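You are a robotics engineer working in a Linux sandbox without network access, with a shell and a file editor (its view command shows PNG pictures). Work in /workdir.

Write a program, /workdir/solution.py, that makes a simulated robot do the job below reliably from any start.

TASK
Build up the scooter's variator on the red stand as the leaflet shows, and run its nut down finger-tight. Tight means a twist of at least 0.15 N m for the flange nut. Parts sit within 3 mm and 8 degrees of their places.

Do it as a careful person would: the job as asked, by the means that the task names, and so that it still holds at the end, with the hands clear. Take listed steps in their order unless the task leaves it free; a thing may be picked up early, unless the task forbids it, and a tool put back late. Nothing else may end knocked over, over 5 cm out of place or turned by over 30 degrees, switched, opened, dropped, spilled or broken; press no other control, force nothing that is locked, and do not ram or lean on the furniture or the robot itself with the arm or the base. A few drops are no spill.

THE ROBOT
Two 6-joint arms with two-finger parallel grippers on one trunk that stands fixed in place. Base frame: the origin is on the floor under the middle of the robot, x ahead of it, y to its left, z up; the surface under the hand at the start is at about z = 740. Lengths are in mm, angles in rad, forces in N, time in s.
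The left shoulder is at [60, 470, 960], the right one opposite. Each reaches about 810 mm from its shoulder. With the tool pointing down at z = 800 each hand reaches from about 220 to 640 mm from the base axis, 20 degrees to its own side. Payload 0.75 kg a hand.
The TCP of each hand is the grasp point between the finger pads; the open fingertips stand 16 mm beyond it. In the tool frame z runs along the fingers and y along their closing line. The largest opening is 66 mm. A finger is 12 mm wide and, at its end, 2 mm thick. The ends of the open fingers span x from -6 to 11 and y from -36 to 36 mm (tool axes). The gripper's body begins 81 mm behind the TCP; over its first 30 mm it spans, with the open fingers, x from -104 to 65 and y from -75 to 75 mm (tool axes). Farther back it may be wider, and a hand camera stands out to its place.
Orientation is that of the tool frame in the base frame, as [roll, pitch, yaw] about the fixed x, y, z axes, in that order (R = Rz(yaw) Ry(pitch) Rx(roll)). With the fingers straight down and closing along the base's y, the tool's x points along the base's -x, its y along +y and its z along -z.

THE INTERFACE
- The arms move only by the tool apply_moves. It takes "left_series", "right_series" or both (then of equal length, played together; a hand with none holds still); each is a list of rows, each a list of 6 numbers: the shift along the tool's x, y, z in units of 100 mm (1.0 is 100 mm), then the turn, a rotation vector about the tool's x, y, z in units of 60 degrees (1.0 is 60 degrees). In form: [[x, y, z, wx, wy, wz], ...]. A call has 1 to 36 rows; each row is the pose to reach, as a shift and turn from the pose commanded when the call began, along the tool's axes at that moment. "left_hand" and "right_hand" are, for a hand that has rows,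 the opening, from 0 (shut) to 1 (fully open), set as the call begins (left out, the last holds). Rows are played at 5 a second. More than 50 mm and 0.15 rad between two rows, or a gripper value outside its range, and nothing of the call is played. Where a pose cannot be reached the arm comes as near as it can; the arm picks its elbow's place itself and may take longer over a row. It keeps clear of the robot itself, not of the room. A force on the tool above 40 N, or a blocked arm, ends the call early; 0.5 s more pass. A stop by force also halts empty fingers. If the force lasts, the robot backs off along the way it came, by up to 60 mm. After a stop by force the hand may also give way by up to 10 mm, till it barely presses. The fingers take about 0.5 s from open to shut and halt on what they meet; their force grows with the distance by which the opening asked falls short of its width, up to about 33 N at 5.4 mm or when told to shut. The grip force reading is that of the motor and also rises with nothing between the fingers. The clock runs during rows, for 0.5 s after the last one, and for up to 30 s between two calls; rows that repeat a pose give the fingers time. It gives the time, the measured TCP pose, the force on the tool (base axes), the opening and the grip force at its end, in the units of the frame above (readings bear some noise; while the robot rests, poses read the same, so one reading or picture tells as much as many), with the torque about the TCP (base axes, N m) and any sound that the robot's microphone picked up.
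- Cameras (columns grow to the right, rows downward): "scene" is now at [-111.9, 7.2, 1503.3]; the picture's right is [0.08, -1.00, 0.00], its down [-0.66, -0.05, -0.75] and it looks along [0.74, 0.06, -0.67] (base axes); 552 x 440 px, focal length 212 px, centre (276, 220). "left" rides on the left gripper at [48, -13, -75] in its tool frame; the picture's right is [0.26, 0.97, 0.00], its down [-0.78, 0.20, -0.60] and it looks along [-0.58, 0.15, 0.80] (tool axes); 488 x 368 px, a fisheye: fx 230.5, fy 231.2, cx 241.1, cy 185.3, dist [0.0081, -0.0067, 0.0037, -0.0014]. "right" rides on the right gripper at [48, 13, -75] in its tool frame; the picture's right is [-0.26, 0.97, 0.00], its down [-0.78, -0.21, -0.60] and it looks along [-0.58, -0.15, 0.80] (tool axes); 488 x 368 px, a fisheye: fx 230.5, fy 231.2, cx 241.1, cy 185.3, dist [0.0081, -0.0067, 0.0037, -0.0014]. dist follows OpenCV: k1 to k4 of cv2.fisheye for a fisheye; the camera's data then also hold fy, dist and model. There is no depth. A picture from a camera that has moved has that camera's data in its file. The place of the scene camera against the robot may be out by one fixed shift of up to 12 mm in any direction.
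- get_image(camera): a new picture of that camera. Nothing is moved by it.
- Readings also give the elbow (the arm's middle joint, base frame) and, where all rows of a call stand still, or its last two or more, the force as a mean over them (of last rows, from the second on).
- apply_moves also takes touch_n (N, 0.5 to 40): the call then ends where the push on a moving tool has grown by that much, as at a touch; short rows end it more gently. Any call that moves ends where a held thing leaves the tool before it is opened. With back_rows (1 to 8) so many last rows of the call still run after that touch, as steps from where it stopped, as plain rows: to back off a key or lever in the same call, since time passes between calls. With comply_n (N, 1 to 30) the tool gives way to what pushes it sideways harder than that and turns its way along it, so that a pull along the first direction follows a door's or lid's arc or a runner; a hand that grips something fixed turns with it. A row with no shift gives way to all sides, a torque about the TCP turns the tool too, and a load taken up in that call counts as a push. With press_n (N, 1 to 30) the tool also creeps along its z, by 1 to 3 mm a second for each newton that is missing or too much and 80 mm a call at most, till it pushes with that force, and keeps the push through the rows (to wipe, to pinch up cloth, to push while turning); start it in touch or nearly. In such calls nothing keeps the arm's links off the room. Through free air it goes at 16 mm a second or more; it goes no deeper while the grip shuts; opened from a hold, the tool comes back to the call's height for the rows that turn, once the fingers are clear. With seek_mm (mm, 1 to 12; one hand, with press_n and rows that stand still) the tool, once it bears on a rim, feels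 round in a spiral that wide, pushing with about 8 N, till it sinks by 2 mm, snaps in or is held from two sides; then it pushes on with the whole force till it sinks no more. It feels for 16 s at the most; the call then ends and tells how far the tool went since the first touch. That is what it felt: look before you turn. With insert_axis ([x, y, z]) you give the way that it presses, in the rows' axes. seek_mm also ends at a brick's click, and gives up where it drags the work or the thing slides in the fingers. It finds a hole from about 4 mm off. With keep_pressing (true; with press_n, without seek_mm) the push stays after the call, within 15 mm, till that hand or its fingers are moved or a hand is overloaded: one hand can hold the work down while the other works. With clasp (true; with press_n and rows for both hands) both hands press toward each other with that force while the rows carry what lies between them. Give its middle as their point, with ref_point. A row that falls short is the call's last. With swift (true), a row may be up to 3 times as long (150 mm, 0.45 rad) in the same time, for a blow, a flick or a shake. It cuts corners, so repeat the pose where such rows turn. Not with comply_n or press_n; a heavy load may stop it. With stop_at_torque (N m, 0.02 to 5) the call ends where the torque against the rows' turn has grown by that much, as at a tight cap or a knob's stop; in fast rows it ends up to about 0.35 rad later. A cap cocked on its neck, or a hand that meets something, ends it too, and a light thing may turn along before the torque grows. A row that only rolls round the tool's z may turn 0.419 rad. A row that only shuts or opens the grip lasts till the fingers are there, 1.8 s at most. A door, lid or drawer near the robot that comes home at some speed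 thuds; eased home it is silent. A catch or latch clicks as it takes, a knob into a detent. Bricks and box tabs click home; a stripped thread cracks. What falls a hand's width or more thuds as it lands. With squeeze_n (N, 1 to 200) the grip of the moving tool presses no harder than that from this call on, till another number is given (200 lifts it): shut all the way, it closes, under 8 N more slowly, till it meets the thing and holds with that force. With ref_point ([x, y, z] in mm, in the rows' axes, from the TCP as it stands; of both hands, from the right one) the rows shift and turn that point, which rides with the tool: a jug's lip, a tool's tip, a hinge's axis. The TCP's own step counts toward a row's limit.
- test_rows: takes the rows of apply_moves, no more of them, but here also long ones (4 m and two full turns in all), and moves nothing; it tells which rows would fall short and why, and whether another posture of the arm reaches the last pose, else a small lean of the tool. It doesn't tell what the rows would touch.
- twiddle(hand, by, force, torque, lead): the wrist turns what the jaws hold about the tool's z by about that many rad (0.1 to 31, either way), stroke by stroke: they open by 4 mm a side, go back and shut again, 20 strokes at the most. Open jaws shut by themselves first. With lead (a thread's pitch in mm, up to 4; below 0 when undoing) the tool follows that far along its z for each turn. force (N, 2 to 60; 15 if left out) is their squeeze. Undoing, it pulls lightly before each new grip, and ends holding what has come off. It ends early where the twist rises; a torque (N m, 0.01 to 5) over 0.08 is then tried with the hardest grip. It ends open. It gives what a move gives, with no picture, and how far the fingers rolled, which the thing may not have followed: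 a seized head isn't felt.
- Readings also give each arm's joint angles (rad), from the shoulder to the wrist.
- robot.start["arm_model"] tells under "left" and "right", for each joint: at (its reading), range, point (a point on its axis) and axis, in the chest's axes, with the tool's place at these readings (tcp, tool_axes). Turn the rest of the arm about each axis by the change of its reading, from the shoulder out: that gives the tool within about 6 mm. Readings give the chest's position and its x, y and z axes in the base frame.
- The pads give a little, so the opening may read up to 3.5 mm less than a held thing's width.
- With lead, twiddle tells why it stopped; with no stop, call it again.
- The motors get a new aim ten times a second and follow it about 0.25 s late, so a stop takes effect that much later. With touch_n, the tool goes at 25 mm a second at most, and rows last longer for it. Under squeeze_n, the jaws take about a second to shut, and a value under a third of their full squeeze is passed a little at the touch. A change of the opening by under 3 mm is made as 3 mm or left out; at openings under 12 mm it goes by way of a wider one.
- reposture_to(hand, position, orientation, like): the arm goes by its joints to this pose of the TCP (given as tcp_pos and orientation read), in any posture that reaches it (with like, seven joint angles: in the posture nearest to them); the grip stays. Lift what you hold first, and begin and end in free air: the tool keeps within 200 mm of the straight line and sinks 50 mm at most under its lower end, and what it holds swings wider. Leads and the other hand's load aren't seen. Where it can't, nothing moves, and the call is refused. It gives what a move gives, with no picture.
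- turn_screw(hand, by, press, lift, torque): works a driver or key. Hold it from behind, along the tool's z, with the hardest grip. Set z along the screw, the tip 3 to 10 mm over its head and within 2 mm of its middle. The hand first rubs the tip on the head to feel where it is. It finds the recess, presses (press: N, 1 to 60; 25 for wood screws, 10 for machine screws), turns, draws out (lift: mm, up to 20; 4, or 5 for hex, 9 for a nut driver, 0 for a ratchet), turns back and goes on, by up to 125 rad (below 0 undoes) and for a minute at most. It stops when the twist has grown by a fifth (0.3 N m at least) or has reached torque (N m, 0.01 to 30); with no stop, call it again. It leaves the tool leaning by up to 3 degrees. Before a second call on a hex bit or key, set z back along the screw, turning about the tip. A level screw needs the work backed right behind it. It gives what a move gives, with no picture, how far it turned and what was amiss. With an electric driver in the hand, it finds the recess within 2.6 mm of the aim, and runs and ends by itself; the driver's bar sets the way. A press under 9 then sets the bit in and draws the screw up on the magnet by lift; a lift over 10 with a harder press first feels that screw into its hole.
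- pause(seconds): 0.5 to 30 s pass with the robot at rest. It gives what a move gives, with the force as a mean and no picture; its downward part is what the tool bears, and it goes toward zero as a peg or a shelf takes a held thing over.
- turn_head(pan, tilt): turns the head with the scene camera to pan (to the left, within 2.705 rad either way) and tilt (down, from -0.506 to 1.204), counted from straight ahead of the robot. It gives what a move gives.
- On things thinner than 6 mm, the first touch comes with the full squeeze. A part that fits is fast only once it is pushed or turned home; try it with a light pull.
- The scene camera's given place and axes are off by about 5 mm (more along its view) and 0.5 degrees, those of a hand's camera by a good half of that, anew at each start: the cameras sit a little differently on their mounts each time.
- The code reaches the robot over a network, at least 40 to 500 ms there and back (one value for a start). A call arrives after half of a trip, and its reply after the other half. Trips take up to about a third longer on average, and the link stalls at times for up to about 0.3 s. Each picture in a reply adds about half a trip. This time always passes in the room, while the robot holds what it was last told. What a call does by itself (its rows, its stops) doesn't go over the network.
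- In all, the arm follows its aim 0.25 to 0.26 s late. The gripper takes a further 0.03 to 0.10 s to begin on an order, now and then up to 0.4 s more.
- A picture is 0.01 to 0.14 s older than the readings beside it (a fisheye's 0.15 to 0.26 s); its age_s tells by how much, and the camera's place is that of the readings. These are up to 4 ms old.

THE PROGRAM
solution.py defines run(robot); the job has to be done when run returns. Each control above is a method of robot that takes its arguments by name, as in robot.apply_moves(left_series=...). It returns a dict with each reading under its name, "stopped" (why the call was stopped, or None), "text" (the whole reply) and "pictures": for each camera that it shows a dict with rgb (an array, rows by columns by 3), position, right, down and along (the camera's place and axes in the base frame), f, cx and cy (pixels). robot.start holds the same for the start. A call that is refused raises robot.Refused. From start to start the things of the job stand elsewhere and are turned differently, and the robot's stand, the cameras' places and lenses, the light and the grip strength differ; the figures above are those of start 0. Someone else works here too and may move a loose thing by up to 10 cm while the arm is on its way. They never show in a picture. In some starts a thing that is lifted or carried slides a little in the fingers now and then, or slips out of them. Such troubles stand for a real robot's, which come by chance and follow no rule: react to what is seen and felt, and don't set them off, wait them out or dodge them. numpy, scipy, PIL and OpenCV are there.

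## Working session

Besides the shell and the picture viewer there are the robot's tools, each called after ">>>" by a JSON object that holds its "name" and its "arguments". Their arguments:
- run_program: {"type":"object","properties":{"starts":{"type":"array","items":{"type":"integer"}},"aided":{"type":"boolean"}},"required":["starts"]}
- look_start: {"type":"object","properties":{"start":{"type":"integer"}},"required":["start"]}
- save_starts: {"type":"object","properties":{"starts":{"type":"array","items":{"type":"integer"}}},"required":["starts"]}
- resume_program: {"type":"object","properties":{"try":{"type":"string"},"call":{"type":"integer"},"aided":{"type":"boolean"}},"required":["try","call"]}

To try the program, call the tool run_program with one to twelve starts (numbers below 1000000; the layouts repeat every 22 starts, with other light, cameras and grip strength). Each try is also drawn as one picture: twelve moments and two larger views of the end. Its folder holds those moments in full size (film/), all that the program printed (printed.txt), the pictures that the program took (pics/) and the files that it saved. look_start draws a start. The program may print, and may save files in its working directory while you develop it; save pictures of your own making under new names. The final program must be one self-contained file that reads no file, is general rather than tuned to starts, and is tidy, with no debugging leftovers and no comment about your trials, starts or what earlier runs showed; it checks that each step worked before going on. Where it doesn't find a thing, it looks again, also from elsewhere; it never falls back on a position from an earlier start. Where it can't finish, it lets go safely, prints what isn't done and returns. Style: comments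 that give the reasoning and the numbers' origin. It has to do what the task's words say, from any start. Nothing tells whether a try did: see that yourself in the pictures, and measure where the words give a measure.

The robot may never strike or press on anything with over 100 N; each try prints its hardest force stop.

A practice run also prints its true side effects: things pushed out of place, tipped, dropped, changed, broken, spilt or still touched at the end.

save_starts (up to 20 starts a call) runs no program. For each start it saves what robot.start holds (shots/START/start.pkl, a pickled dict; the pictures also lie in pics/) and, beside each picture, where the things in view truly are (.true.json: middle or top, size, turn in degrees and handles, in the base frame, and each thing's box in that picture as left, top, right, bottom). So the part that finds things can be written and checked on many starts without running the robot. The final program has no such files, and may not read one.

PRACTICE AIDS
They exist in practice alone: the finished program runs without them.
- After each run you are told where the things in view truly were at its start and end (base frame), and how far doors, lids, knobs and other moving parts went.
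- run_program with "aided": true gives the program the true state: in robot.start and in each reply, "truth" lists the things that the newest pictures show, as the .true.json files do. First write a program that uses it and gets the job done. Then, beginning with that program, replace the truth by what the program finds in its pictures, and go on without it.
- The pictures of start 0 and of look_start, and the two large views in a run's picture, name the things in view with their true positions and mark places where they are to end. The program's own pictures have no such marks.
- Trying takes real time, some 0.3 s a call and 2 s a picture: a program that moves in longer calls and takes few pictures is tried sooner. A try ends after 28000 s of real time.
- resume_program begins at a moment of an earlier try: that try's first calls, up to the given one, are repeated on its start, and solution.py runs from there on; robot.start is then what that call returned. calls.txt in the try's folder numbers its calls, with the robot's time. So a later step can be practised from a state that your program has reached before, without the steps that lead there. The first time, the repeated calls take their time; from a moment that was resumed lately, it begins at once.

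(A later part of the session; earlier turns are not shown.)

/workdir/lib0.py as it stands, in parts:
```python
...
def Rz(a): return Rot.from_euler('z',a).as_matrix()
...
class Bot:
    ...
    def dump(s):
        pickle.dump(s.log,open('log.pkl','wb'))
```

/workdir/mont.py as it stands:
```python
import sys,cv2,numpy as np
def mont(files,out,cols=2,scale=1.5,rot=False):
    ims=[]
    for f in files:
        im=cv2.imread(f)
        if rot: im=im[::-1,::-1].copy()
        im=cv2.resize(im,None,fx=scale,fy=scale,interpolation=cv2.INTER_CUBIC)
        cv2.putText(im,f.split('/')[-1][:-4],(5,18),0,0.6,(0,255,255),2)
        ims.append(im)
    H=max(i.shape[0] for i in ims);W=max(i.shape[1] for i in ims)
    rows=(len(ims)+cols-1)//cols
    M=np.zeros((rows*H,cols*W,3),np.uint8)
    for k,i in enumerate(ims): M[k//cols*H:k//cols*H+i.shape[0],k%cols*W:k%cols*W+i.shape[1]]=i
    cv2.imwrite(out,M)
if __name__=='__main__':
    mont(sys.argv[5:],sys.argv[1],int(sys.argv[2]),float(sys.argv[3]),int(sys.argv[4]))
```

>>> {"name": "run_program", "arguments": {"starts": [44]}}

```text
start 44: the program ran to its end; ended at 51 s after 39 calls; force stops 0; side effects: none; picture: runs/005_start44/film.png
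truly, at the start (base frame, mm): variator pulley middle [459.0, 47.0, 781.0], turned 33.0 degrees; steel boss middle [611.0, 372.0, 768.0], turned 84.0 degrees; ramp plate middle [465.0, -132.0, 761.0], turned 72.0 degrees; roller weight middle [667.0, 304.0, 750.0], turned -38.0 degrees; roller weight middle [647.0, -162.0, 759.0], turned -118.0 degrees; roller weight middle [572.0, 357.0, 759.0], turned 140.0 degrees; roller weight middle [485.0, -241.0, 759.0], turned 159.0 degrees; roller weight middle [547.0, 168.0, 759.0], turned -88.0 degrees; roller weight middle [563.0, -128.0, 759.0], turned 19.0 degrees; slide piece middle [439.0, 194.0, 758.0], turned 127.0 degrees; slide piece middle [546.0, 206.0, 758.0], turned -161.0 degrees; slide piece middle [481.0, 294.0, 758.0], turned 1.0 degrees; flange nut middle [412.0, -284.0, 746.0], turned 170.0 degrees; parts board middle [540.0, 265.0, 748.0], turned -90.0 degrees; parts board middle [540.0, -185.0, 748.0], turned -90.0 degrees
truly, at the end (base frame, mm): variator pulley middle [459.0, 47.0, 781.0], turned 33.0 degrees; steel boss middle [611.0, 372.0, 768.0], turned 84.0 degrees; ramp plate middle [465.0, -132.0, 761.0], turned 72.0 degrees; roller weight middle [667.0, 304.0, 750.0], turned -38.0 degrees; roller weight middle [572.0, 357.0, 759.0], turned 140.0 degrees; roller weight middle [485.0, -241.0, 759.0], turned 159.0 degrees; roller weight middle [547.0, 168.0, 759.0], turned -88.0 degrees; slide piece middle [439.0, 194.0, 758.0], turned 127.0 degrees; slide piece middle [546.0, 206.0, 758.0], turned -161.0 degrees; slide piece middle [481.0, 294.0, 758.0], turned 1.0 degrees; flange nut middle [412.0, -284.0, 746.0], turned 170.0 degrees; parts board middle [540.0, 265.0, 748.0], turned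 -90.0 degrees; duster middle [509.0, 507.0, 759.0], its own corners [[434.0, 565.0, 769.0], [487.0, 512.0, 741.0], [467.0, 449.0, 741.0], [581.0, 580.0, 741.0]], 28% lying open; parts board middle [540.0, -185.0, 748.0], turned -90.0 degrees
474.29521894  37.62034706 866.81065245] 6 7 None
left cmd [436.   61.1 850.4] err [-1.7  0.5  2.4] rot [-0.06  0.23  0.06] F [-11.7, 13.0, -0.7] w 66.0 t 4.2 None
left cmd [463.8  73.5 850.4] err [-1.2 -1.2  3. ] rot [0.01 0.02 0.11] F [-7.7, 7.7, 1.3] w 66.0 t 7.0 None
left cmd [437.5  30.7 850.4] err [1.1 1.2 2.4] rot [0.03 0.01 0.12] F [-11.8, 14.8, -0.8] w 66.0 t 11.7 None
left cmd [419.9  78.1 835.1] err [ -2.3   0.1 -12.5] rot [ 1.11  1.08 -0.07] F [8.0, -10.2, -4.0] w 66.0 t 14.6 None
left cmd [404.1  93.1 822. ] err [-0.6  0.6 -9.8] rot [ 1.02  1.18 -0.25] F [6.3, -7.3, -5.3] w 66.0 t 16.3 None
left cmd [430. 150. 920.] err [-2.4 -0.7  2.7] rot [-0.21 -0.11 -0.38] F [-10.8, 9.6, -2.4] w 66.0 t 18.6 None
left cmd [418.3 201.9 814.6] err [ 0.6 -4.1  7. ] rot [-0.73 -0.46  0.16] F [2.3, -2.3, 3.2] w 66.0 t 20.6 None
LOW [398.44544407 216.35893084 797.43798134]
left cmd [524.4 211.1 814.6] err [-2.2 -0.7  1.4] rot [-0.33  0.31 -0.06] F [-14.6, 7.2, -0.3] w 66.0 t 22.2 None
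LOW [502.8586516  222.83501866 797.43798134]
left cmd [459.  296.9 814.6] err [-3.3 -2.8 -9.3] rot [ 0.11  1.38 -0.09] F [11.0, -5.6, -4.1] w 66.0 t 23.9 None
LOW [436.37308409 306.37061727 797.43798134]
left cmd [553.3 373.8 824.4] err [-1.8 -3.3 -7.8] rot [-0.25  1.21 -0.11] F [10.1, -2.2, -0.7] w 66.0 t 25.8 None
left cmd [604.5 312.5 800.4] err [-3.4 -0.9  1.1] rot [-0.7   0.42  0.28] F [-8.3, 2.7, 3.5] w 66.0 t 27.4 None
left cmd [ 330.  330. 1000.] err [ 2.1  0.6 -2.9] rot [-0.21  0.29 -0.09] F [7.0, -3.5, 0.7] w 66.0 t 29.9 None
right cmd [ 470.5 -129.5  901.6] err [0.3 0.4 3.1] rot [ 0.32  0.12 -0.34] F [0.9, 0.2, 2.6] w 66.0 t 32.3 None
right cmd [ 453.6 -137.3  833.4] err [1.5 2.2 7.5] rot [ 0.76 -0.41 -0.05] F [3.0, 2.2, 3.4] w 66.0 t 33.8 None
right cmd [ 456.9 -122.4  833.4] err [-0.8 -0.2  3.1] rot [ 0.33  0.12 -0.06] F [-11.3, -11.4, 0.7] w 66.0 t 36.8 None
right cmd [ 467.  -144.4  833.4] err [-2.1  2.4 -4.9] rot [-0.08  0.88 -0.22] F [1.6, 1.8, -0.6] w 66.0 t 41.7 None
right cmd [ 415.6 -164.   800.3] err [-1.6 -1.4 -9.5] rot [-0.23  1.59 -0.01] F [8.0, 5.2, -6.4] w 66.0 t 45.1 None
right cmd [ 399.7 -286.8  818.4] err [-7.3  1.  -8. ] rot [0.22 1.48 0.25] F [-4.2, -1.0, -5.7] w 66.0 t 47.1 None
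LOW [ 360.77183857 -303.09267217  790.92093118]
right cmd [ 516.7 -191.5  911.8] err [-0.3 -1.9  1.7] rot [ 0.58  0.21 -0.3 ] F [-14.7, -9.9, -2.5] w 66.0 t 49.2 None
right cmd [ 330. -330. 1000.] err [ 3.2  4.2 -3.4] rot [0.37 0.52 0.72] F [8.5, 5.6, 1.4] w 66.0 t 51.3 None
```

```bash
cd /workdir; ls runs/005_start44/pics/*.png | xargs -n1 basename | tr '\n' ' '; F=($(ls runs/005_start44/pics/*_left.png)); python3 mont.py /tmp/m.png 2 2 1 ${F[@]:1:4};  python3 mont.py /tmp/m2.png 2 2 1 ${F[@]:5:6}; F=($(ls runs/005_start44/pics/*_right.png)); python3 mont.py /tmp/m3.png 2 2 1 ${F[@]:2:6}
```

```text
000_left.png 000_right.png 000_scene.png 003_left.png 006_left.png 008_left.png 011_left.png 013_left.png 017_left.png 019_left.png 021_left.png 024_left.png 026_left.png 030_right.png 032_right.png 034_right.png 037_right.png 039_right.png 042_right.png 044_right.png 046_scene.png 
```

View /tmp/m.png

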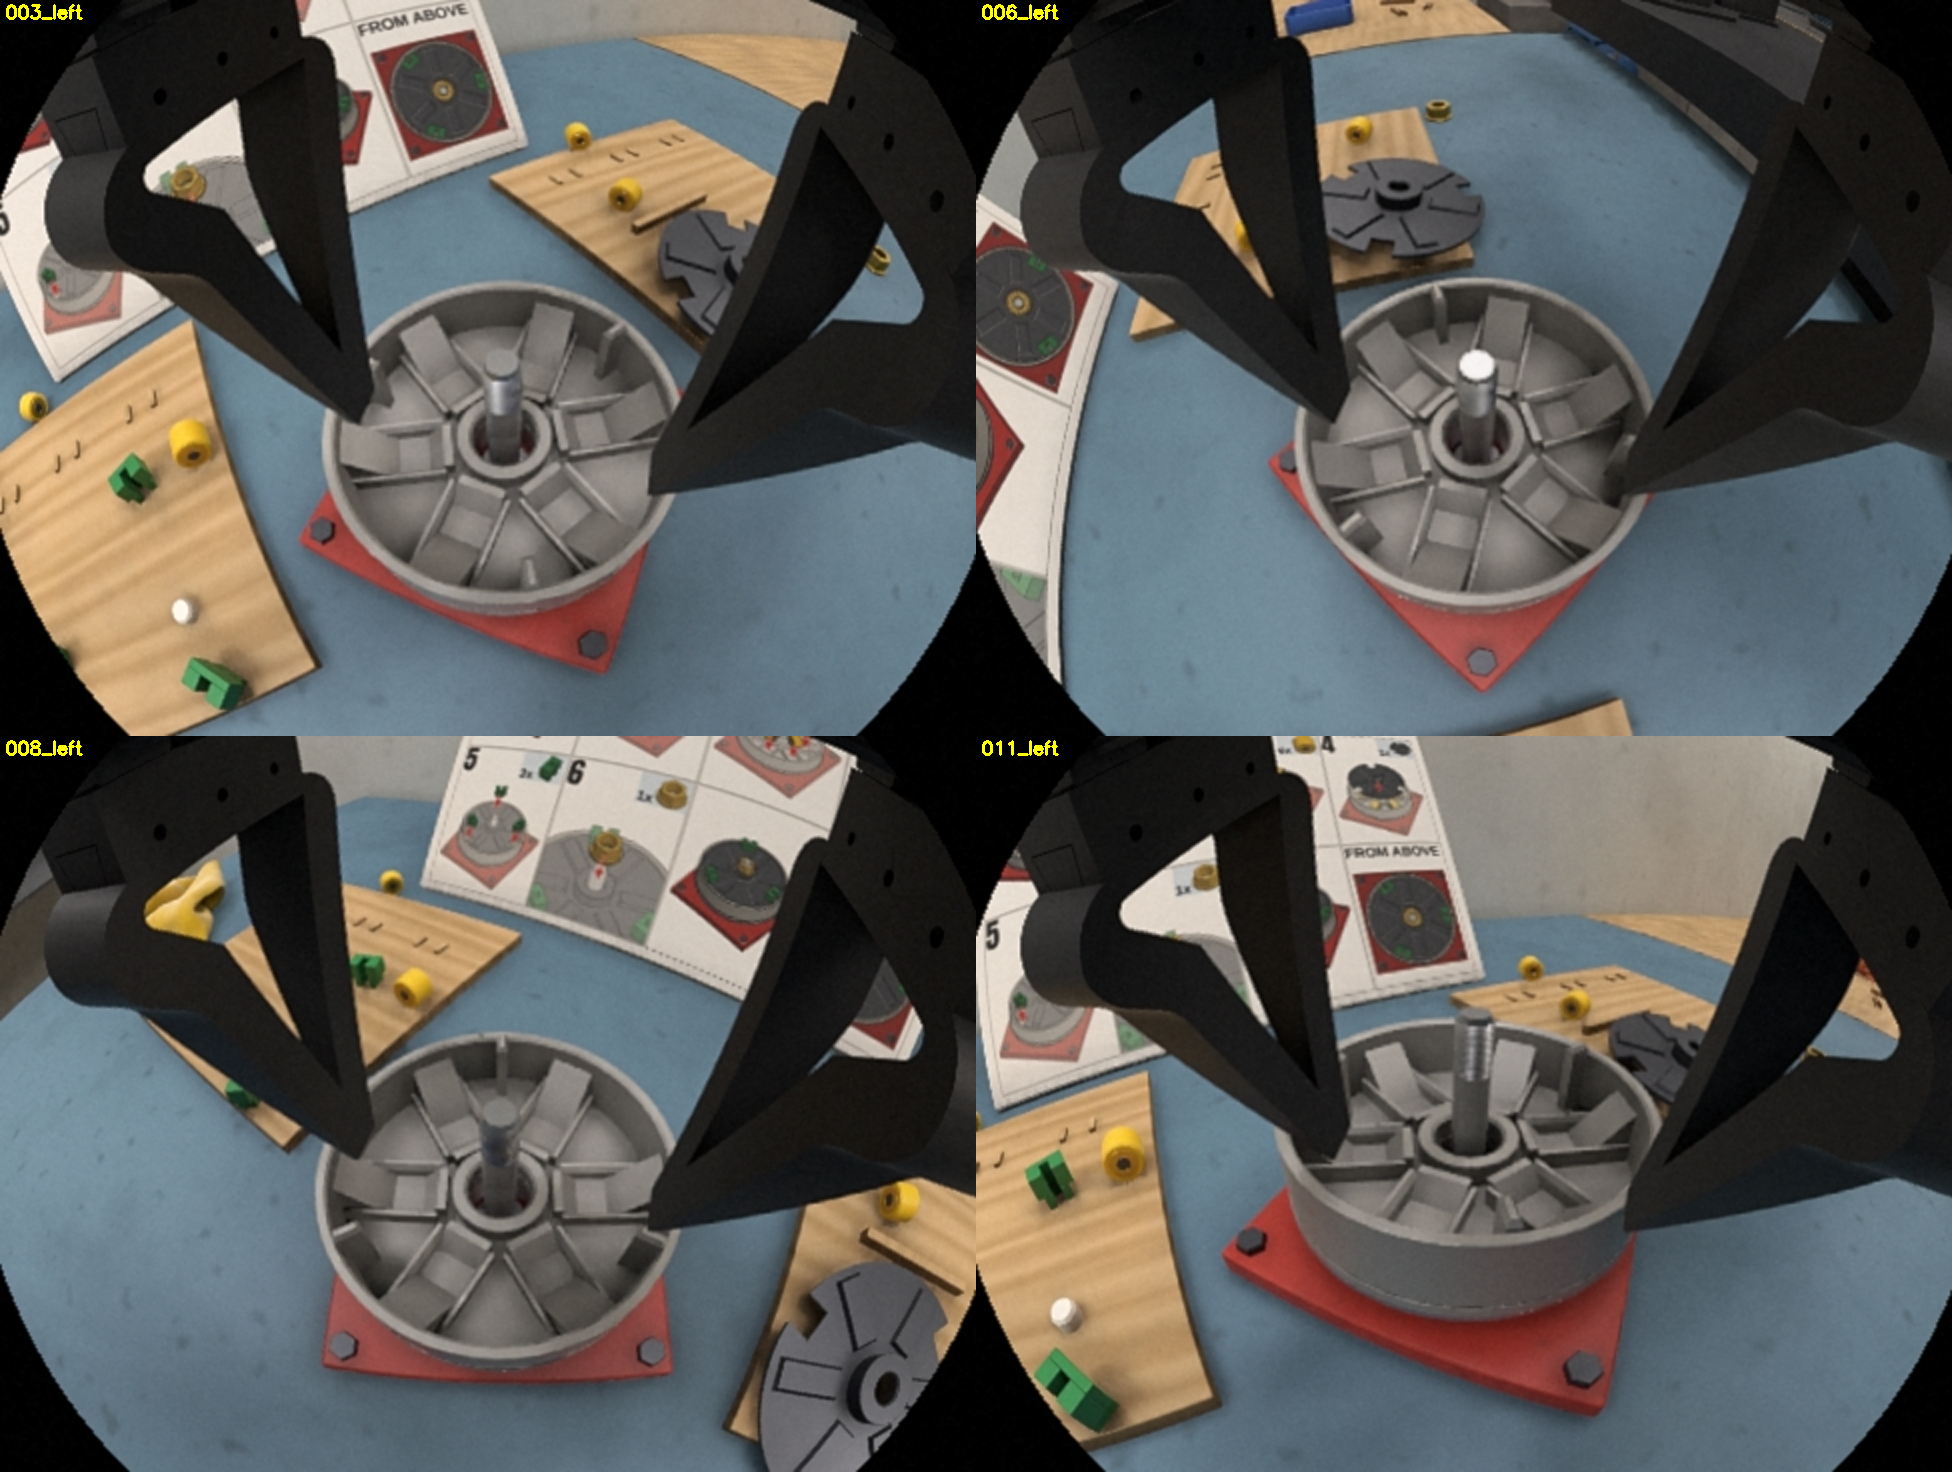

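View /tmp/m2.png

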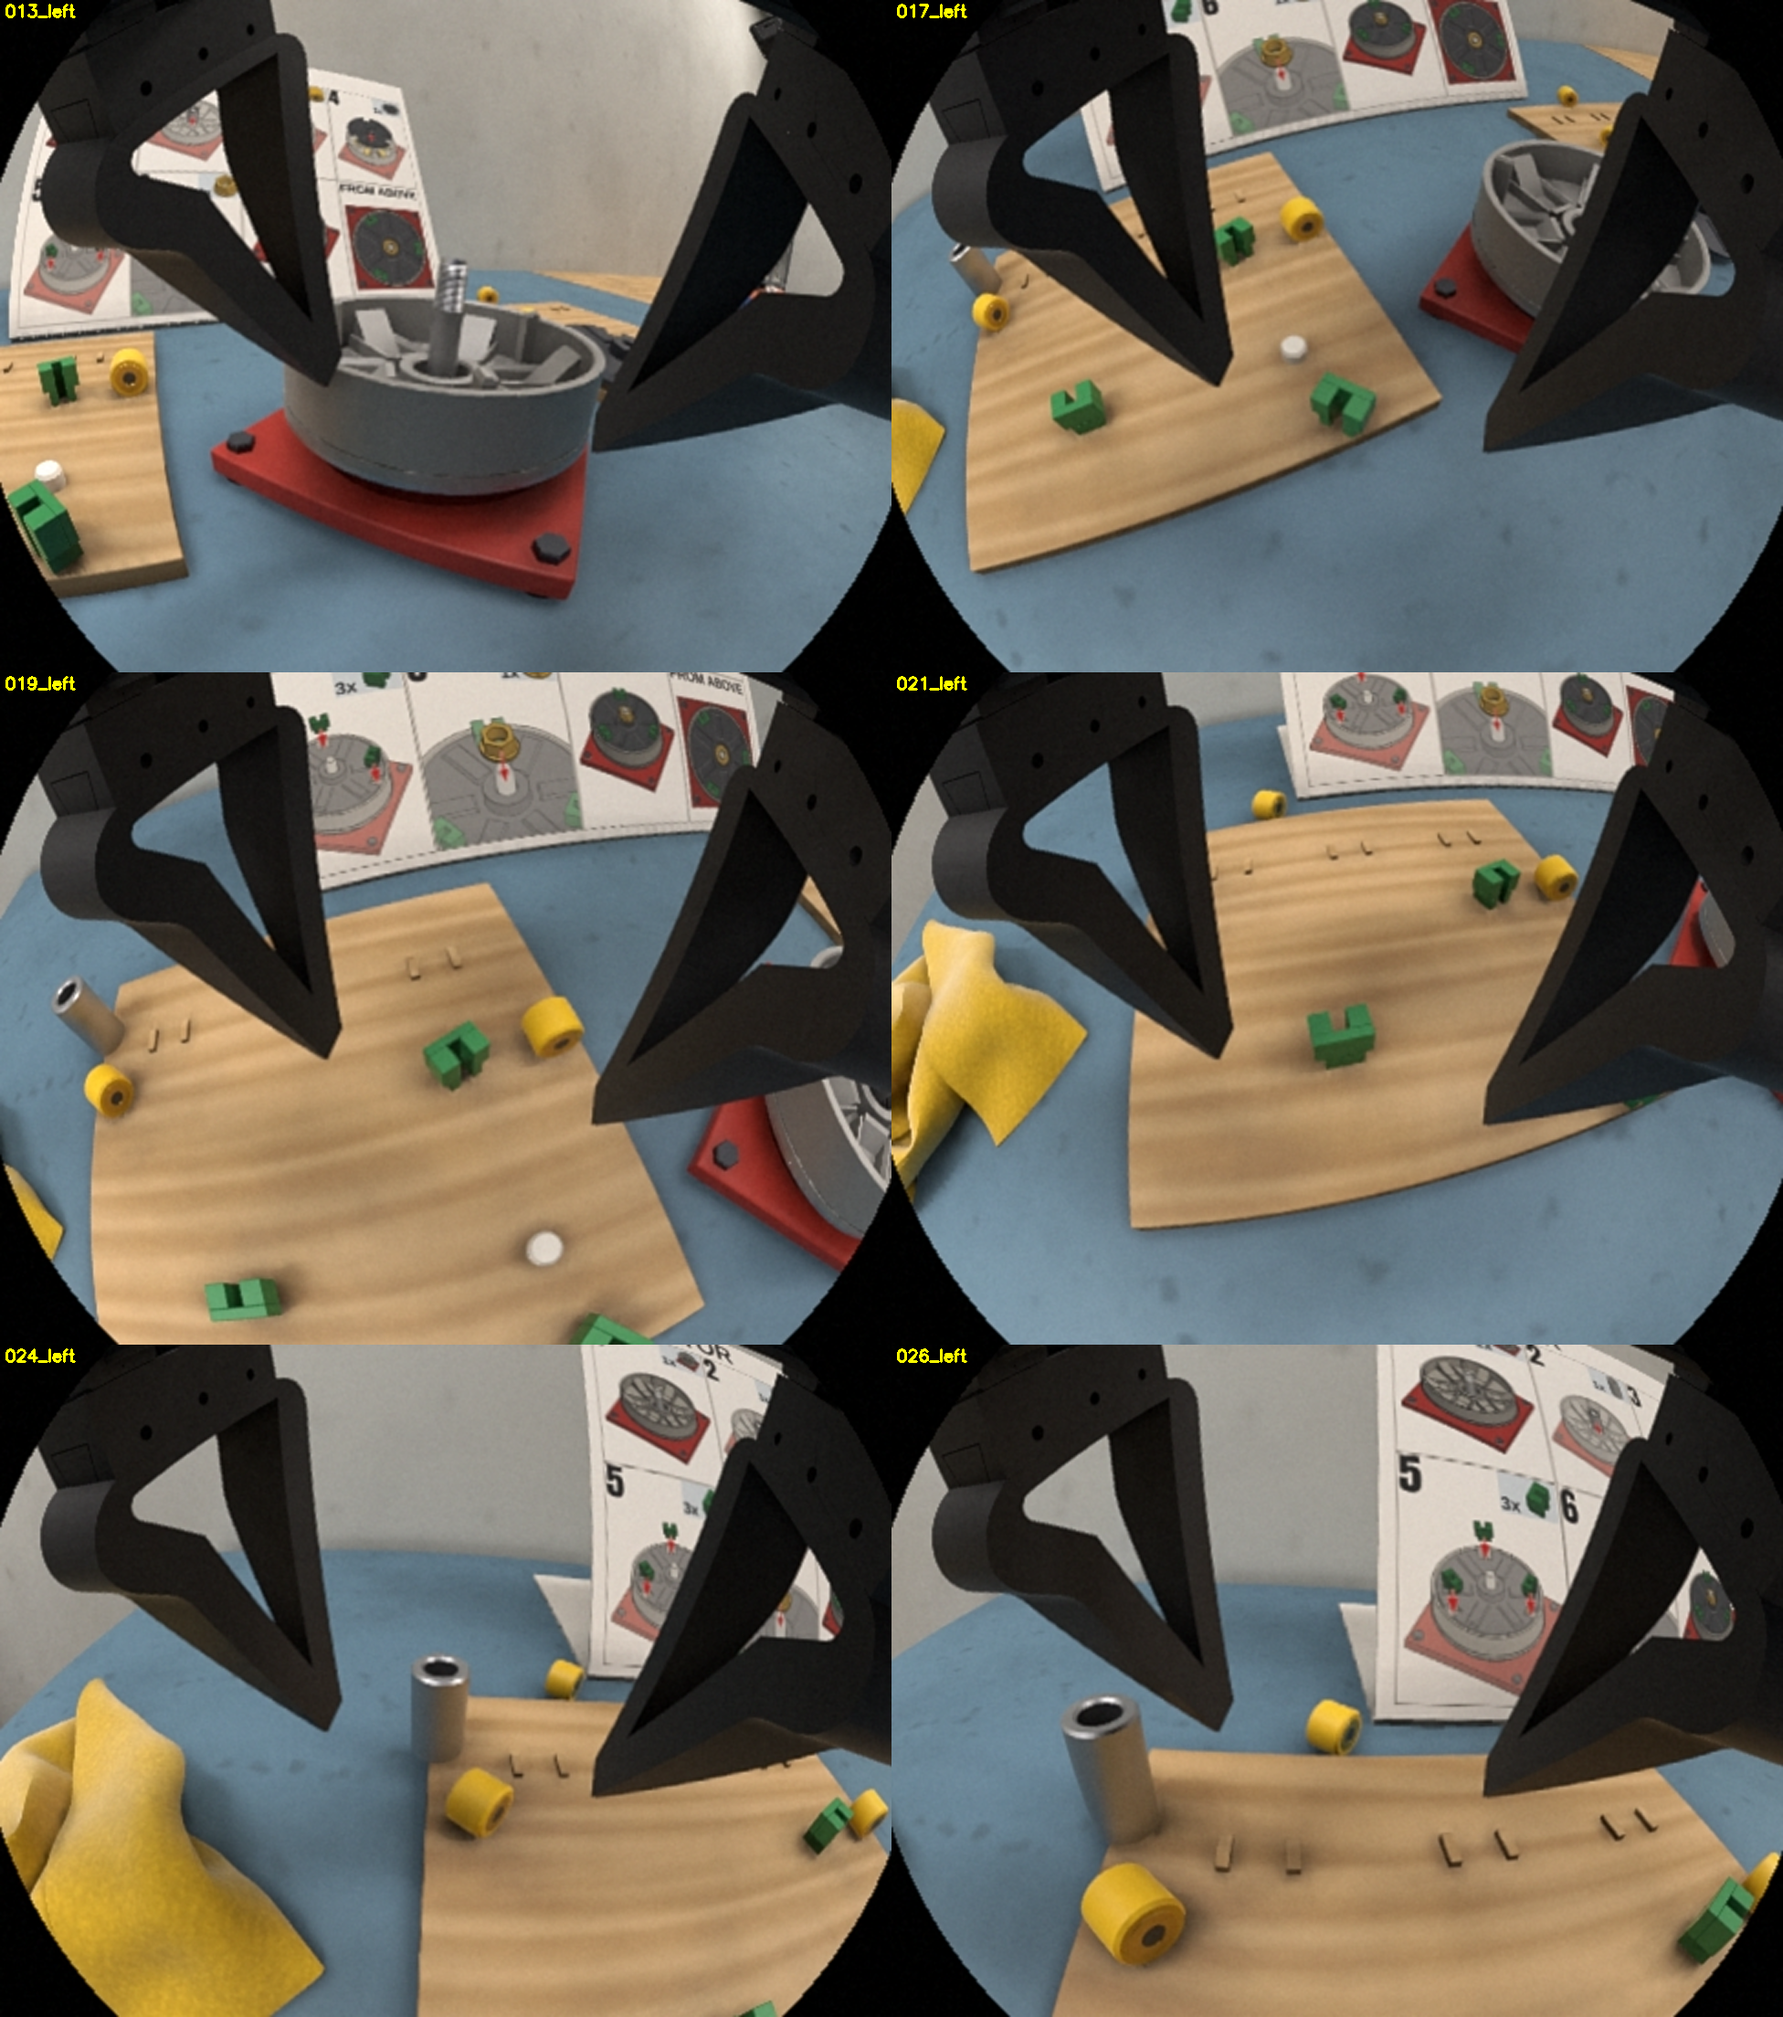

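View /tmp/m3.png

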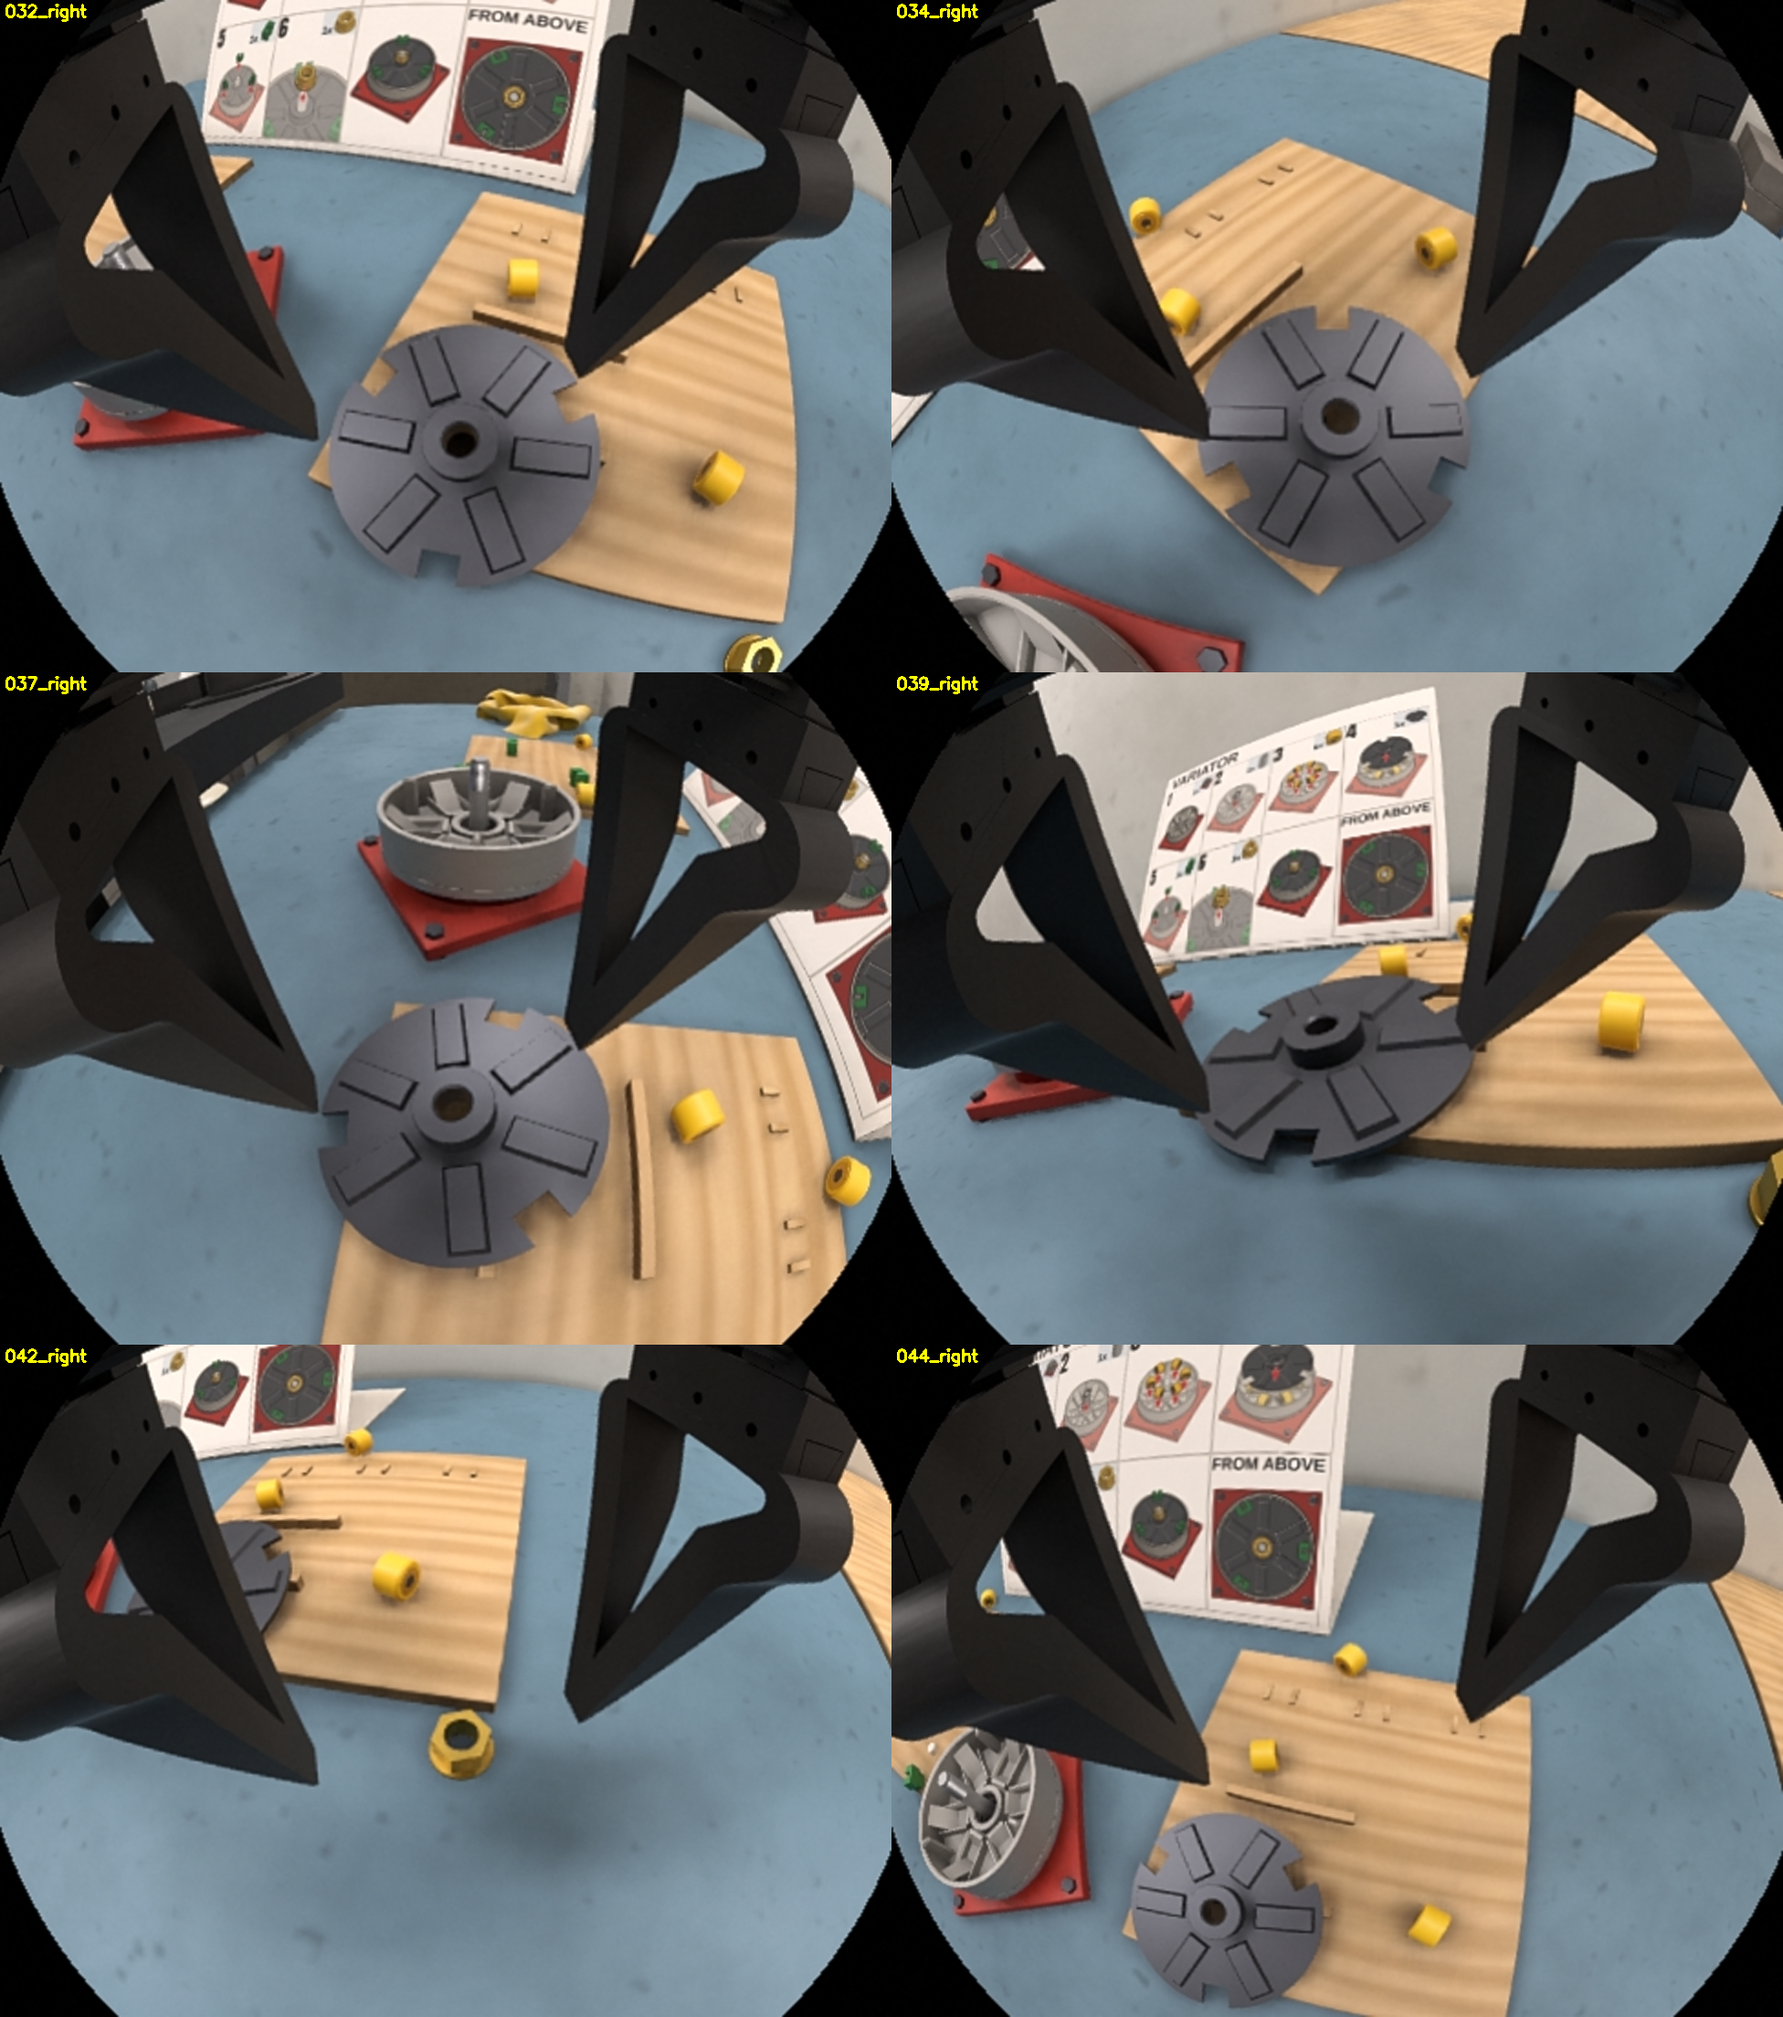

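```bash
cd /workdir; cat > vis0.py <<'E'
import numpy as np, cv2, pickle
from scipy.spatial.transform import Rotation as Rot
from scipy.optimize import least_squares
from lib0 import *
class Cam:
    def __init__(s,p):
        s.rgb=p['rgb']; s.p=np.array(p['position'],float); R=np.c_[p['right'],p['down'],p['along']]
        u,_,v=np.linalg.svd(R); s.R=u@v; s.f=np.array([p['f'],p.get('fy',p['f'])]); s.c=np.array([p['cx'],p['cy']]); s.k=p.get('dist')
        s.p0,s.R0=s.p.copy(),s.R.copy()
    def set(s,x):
        s.p=s.p0+x[:3]; s.R=Rot.from_rotvec(x[3:6]).as_matrix()@s.R0; return s
    def proj(s,X):
        c=(np.asarray(X,float)-s.p)@s.R
        if s.k is None: return c[...,:2]/c[...,2:]*s.f+s.c
        r=np.hypot(c[...,0],c[...,1])+1e-9; t=np.arctan2(r,c[...,2]); t2=t*t; k=s.k
        td=t*(1+t2*(k[0]+t2*(k[1]+t2*(k[2]+t2*k[3]))))
        return c[...,:2]*(td/r)[...,None]*s.f+s.c
    def ray(s,uv):
        m=(np.asarray(uv,float)-s.c)/s.f
        if s.k is None:
            d=np.concatenate([m,np.ones_like(m[...,:1])],-1); d/=np.linalg.norm(d,axis=-1,keepdims=True); return d@s.R.T
        td=np.linalg.norm(m,axis=-1)+1e-9; t=td.copy(); k=s.k
        for _ in range(4): t2=t*t; t=td/(1+t2*(k[0]+t2*(k[1]+t2*(k[2]+t2*k[3]))))
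        return np.concatenate([m*(np.sin(t)/td)[...,None],np.cos(t)[...,None]],-1)@s.R.T
    def hit(s,uv,z):
        d=s.ray(uv); return s.p+d*((z-s.p[2])/d[...,2])[...,None]
def circ(r,z,n=90,c=(0,0)):
    a=np.linspace(0,2*np.pi,n+1); return np.c_[c[0]+r*np.cos(a),c[1]+r*np.sin(a),np.full(n+1,z)]
def seg(a,b,n=20): return np.linspace(a,b,n)
def draw(cam,lines,scale=2,col=(255,255,0),im=None):
    if im is None: im=cv2.resize(cam.rgb,None,fx=scale,fy=scale,interpolation=cv2.INTER_CUBIC)
    for L in lines:
        uv=(cam.proj(L)+0.5)*scale-0.5
        cv2.polylines(im,[np.round(uv*16).astype(np.int32)],False,col,1,cv2.LINE_AA,4)
    return im
def save(ims,cols=2,out='/tmp/m.png',rot=True):
    H=max(i.shape[0] for i in ims);W=max(i.shape[1] for i in ims)
    rows=(len(ims)+cols-1)//cols; M=np.zeros((rows*H,cols*W,3),np.uint8)
    for k,i in enumerate(ims):
        if rot: i=i[::-1,::-1]
        M[k//cols*H:k//cols*H+i.shape[0],k%cols*W:k%cols*W+i.shape[1]]=i
    cv2.imwrite(out,M[...,::-1])
def ortho(cam,p,R,z,half,res):
    g=np.arange(-half,half,res)+res/2; X,Y=np.meshgrid(g,-g)
    uv=cam.proj(np.stack([X,Y,np.full_like(X,z)],-1)@R.T+p).astype(np.float32)
    return cv2.remap(cam.rgb,uv[...,0],uv[...,1],cv2.INTER_CUBIC)
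E
cat > t1.py <<'E'
from vis0 import *
L=pickle.load(open('runs/005_start44/log.pkl','rb'))
P=np.array([459,47,740.]);R=Rz(np.radians(33))
lines=[circ(58,53),circ(6,83)]+[seg(Rz(k*np.pi/2)@[65,-65,13],Rz(k*np.pi/2)@[65,65,13]) for k in range(4)]+[seg([0,0,53],[58,0,53])]
lines=[l@R.T+P for l in lines]
save([draw(Cam(L[i]['pic']),lines,1.4) for i in (0,1,2,3,4,12)],3)
E
python3 t1.py
```

```text
(no output)
```

View /tmp/m.png

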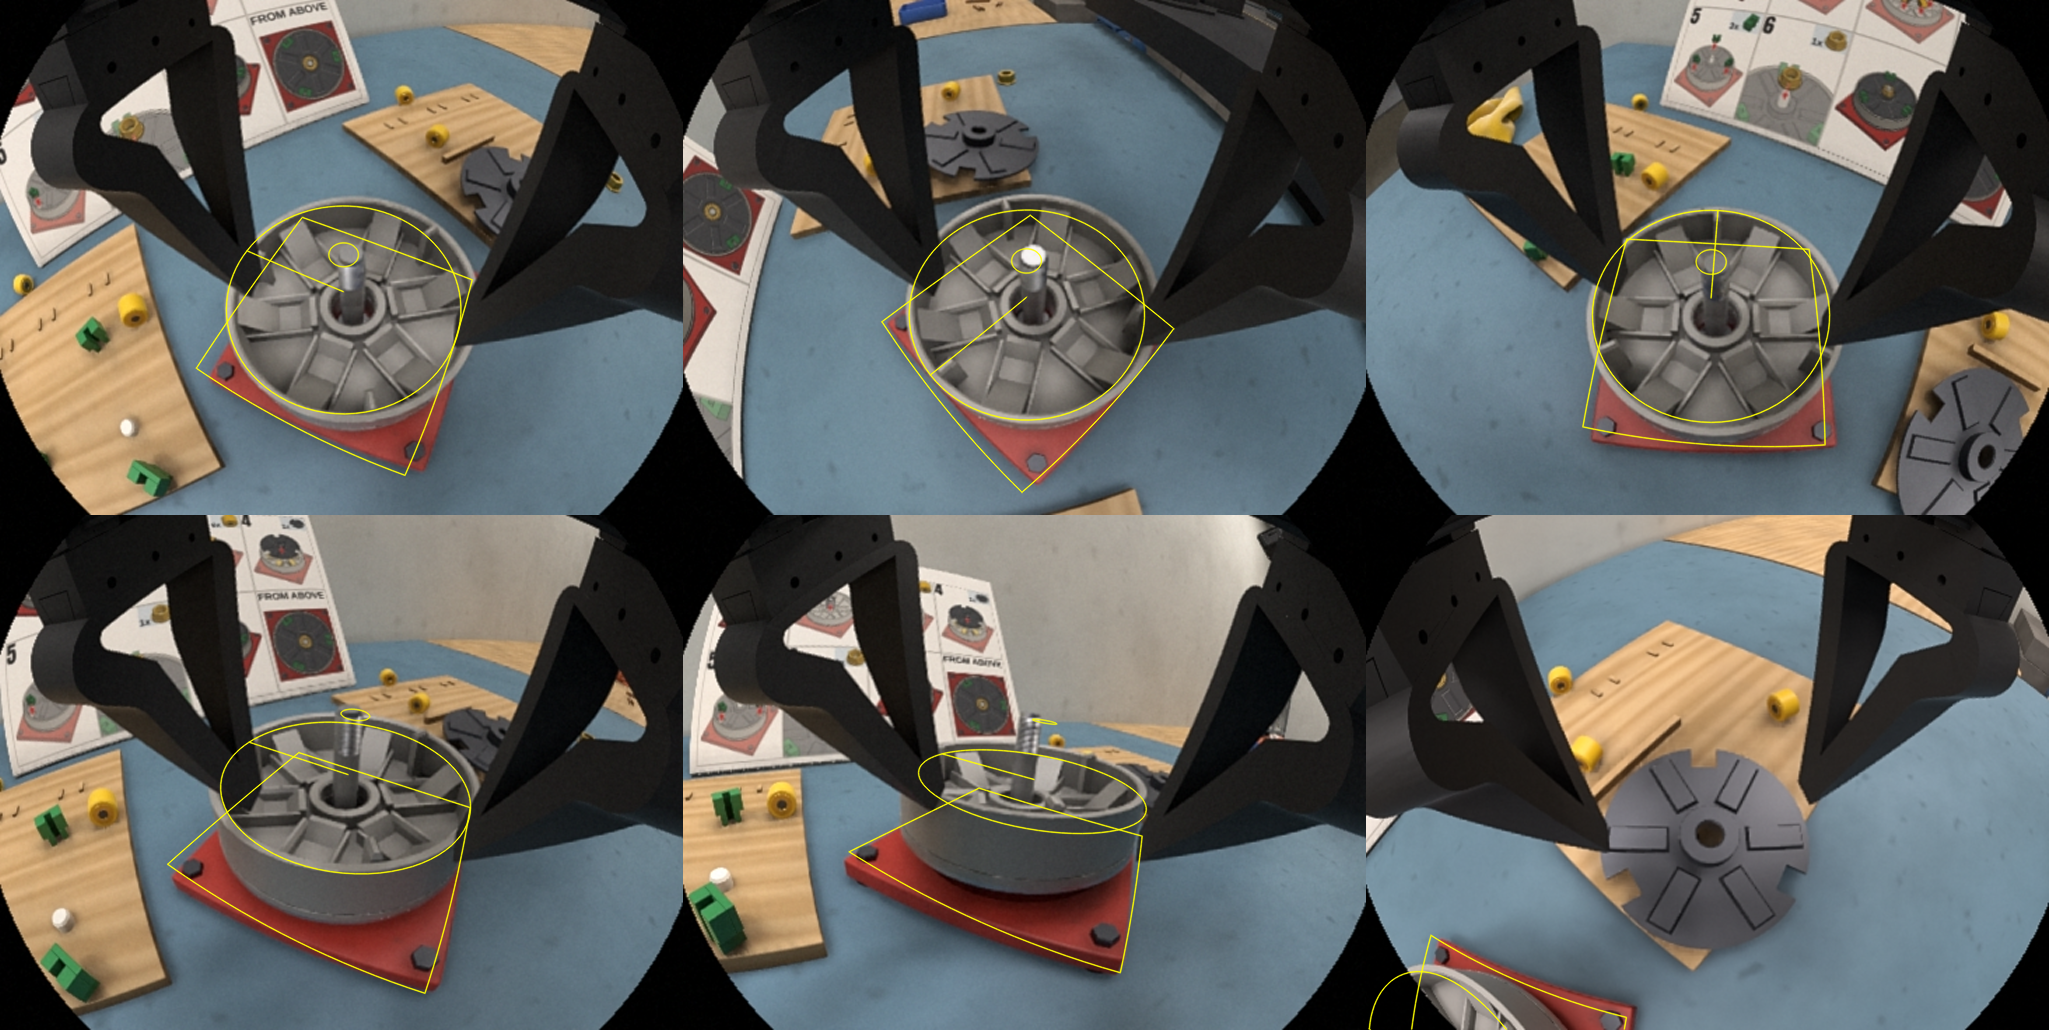

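```bash
cd /workdir; cat > t2.py <<'E'
from vis0 import *
L=pickle.load(open('runs/005_start44/log.pkl','rb'))
P=np.array([459,47,740.]);R=Rz(np.radians(33))
def W(x): return np.asarray(x,float)@R.T+P
def px(x,y,ox=0,oy=0,s=2): return np.array([487-((x-ox+0.5)/s-0.5),367-((y-oy+0.5)/s-0.5)])
k=1952/1807
def pk(x,y,ox=0,oy=0): return px(x*k,y*k,ox,oy)
r1,r2,r3,r4,r5,r6=[667,304,750],[647,-162,759],[572,357,759],[485,-241,759],[547,168,759],[563,-128,759]
C=lambda a,b,g:W([65*a,65*b,g['zs']]); B=lambda a,b,g:W([g['b']*a,g['b']*b,g['zb']]); ST=W([0,0,83])
def pts(g):
  return [
  [(px(302,540),C(1,1,g)),(px(321,529),B(1,1,g)),(px(608,667),C(-1,1,g)),(px(592,644),B(-1,1,g)),(px(501,364),ST),(px(578,135),r2),(px(625,193),r6),(px(33,406),r1),(px(190,443),r5)],
  [(px(1269,461,976),C(1,1,g)),(px(1483,689,976),C(-1,1,g)),(px(1481,662,976),B(-1,1,g)),(px(1476,366,976),ST),(px(1358,130,976),r4)],
  [(px(323,1362,0,736),C(-1,1,g)),(px(671,1367,0,736),C(-1,-1,g)),(px(343,1346,0,736),B(-1,1,g)),(px(651,1351,0,736),B(-1,-1,g)),(px(500,1114,0,736),ST),(px(391,881,0,736),r1),(px(412,987,0,736),r5)],
  [(px(1225,1247,976,736),C(1,1,g)),(px(1251,1239,976,736),B(1,1,g)),(px(1603,1397,976,736),C(-1,1,g)),(px(1584,1366,976,736),B(-1,1,g)),(px(1474,1016,976,736),ST),(px(1531,968,976,736),r2),(px(1575,1005,976,736),r6),(px(1123,1154,976,736),r5)],
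  [(pk(215,457),C(1,1,g)),(pk(243,443),B(1,1,g)),(pk(559,551),B(-1,1,g)),(pk(577,585),C(-1,1,g)),(pk(459,264),ST),(pk(493,298),r2),(pk(131,378),r5)]]
cams=[Cam(L[i]['pic']) for i in range(5)]
def un(x): return dict(zs=x[0],b=x[1],zb=x[2])
def res(x):
    o=[]
    for i,(c,pp) in enumerate(zip(cams,pts(un(x)))):
        c.set(x[3+6*i:9+6*i]*[1,1,1,.01,.01,.01])
        for uv,X in pp: o+=list(c.proj(np.array(X,float))-uv)
        o+=list(x[3+6*i:9+6*i]/30)
    return np.array(o)
s=least_squares(res,np.r_[13,55,16,np.zeros(30)],loss='soft_l1');res(s.x)
print(s.x[:3],np.sqrt(np.mean(s.fun**2)));print(np.round(s.x[3:].reshape(-1,6)*[1,1,1,.573,.573,.573],1))
pickle.dump(cams,open('/tmp/cams.pkl','wb'))
ims=[]
for z in (788,796):
  for c in cams[:4]: ims.append(ortho(c,[459,47,0],R,z,66,0.33))
save(ims,4,rot=False)
E
python3 t2.py
```

```text
[11.40904848 57.20461444 15.24337099] 14.678900935930725
[[  3.9   2.3   1.4   2.2  -0.3  -3.2]
 [ 72.5  18.2 -47.6  -3.2  50.5   7.3]
 [ -4.1   2.6  -0.8   1.4  -0.8  -2.8]
 [  0.    3.1   0.4   2.5  -1.3  -3.6]
 [ -0.7   2.9   0.7   2.8  -1.   -3.8]]
```

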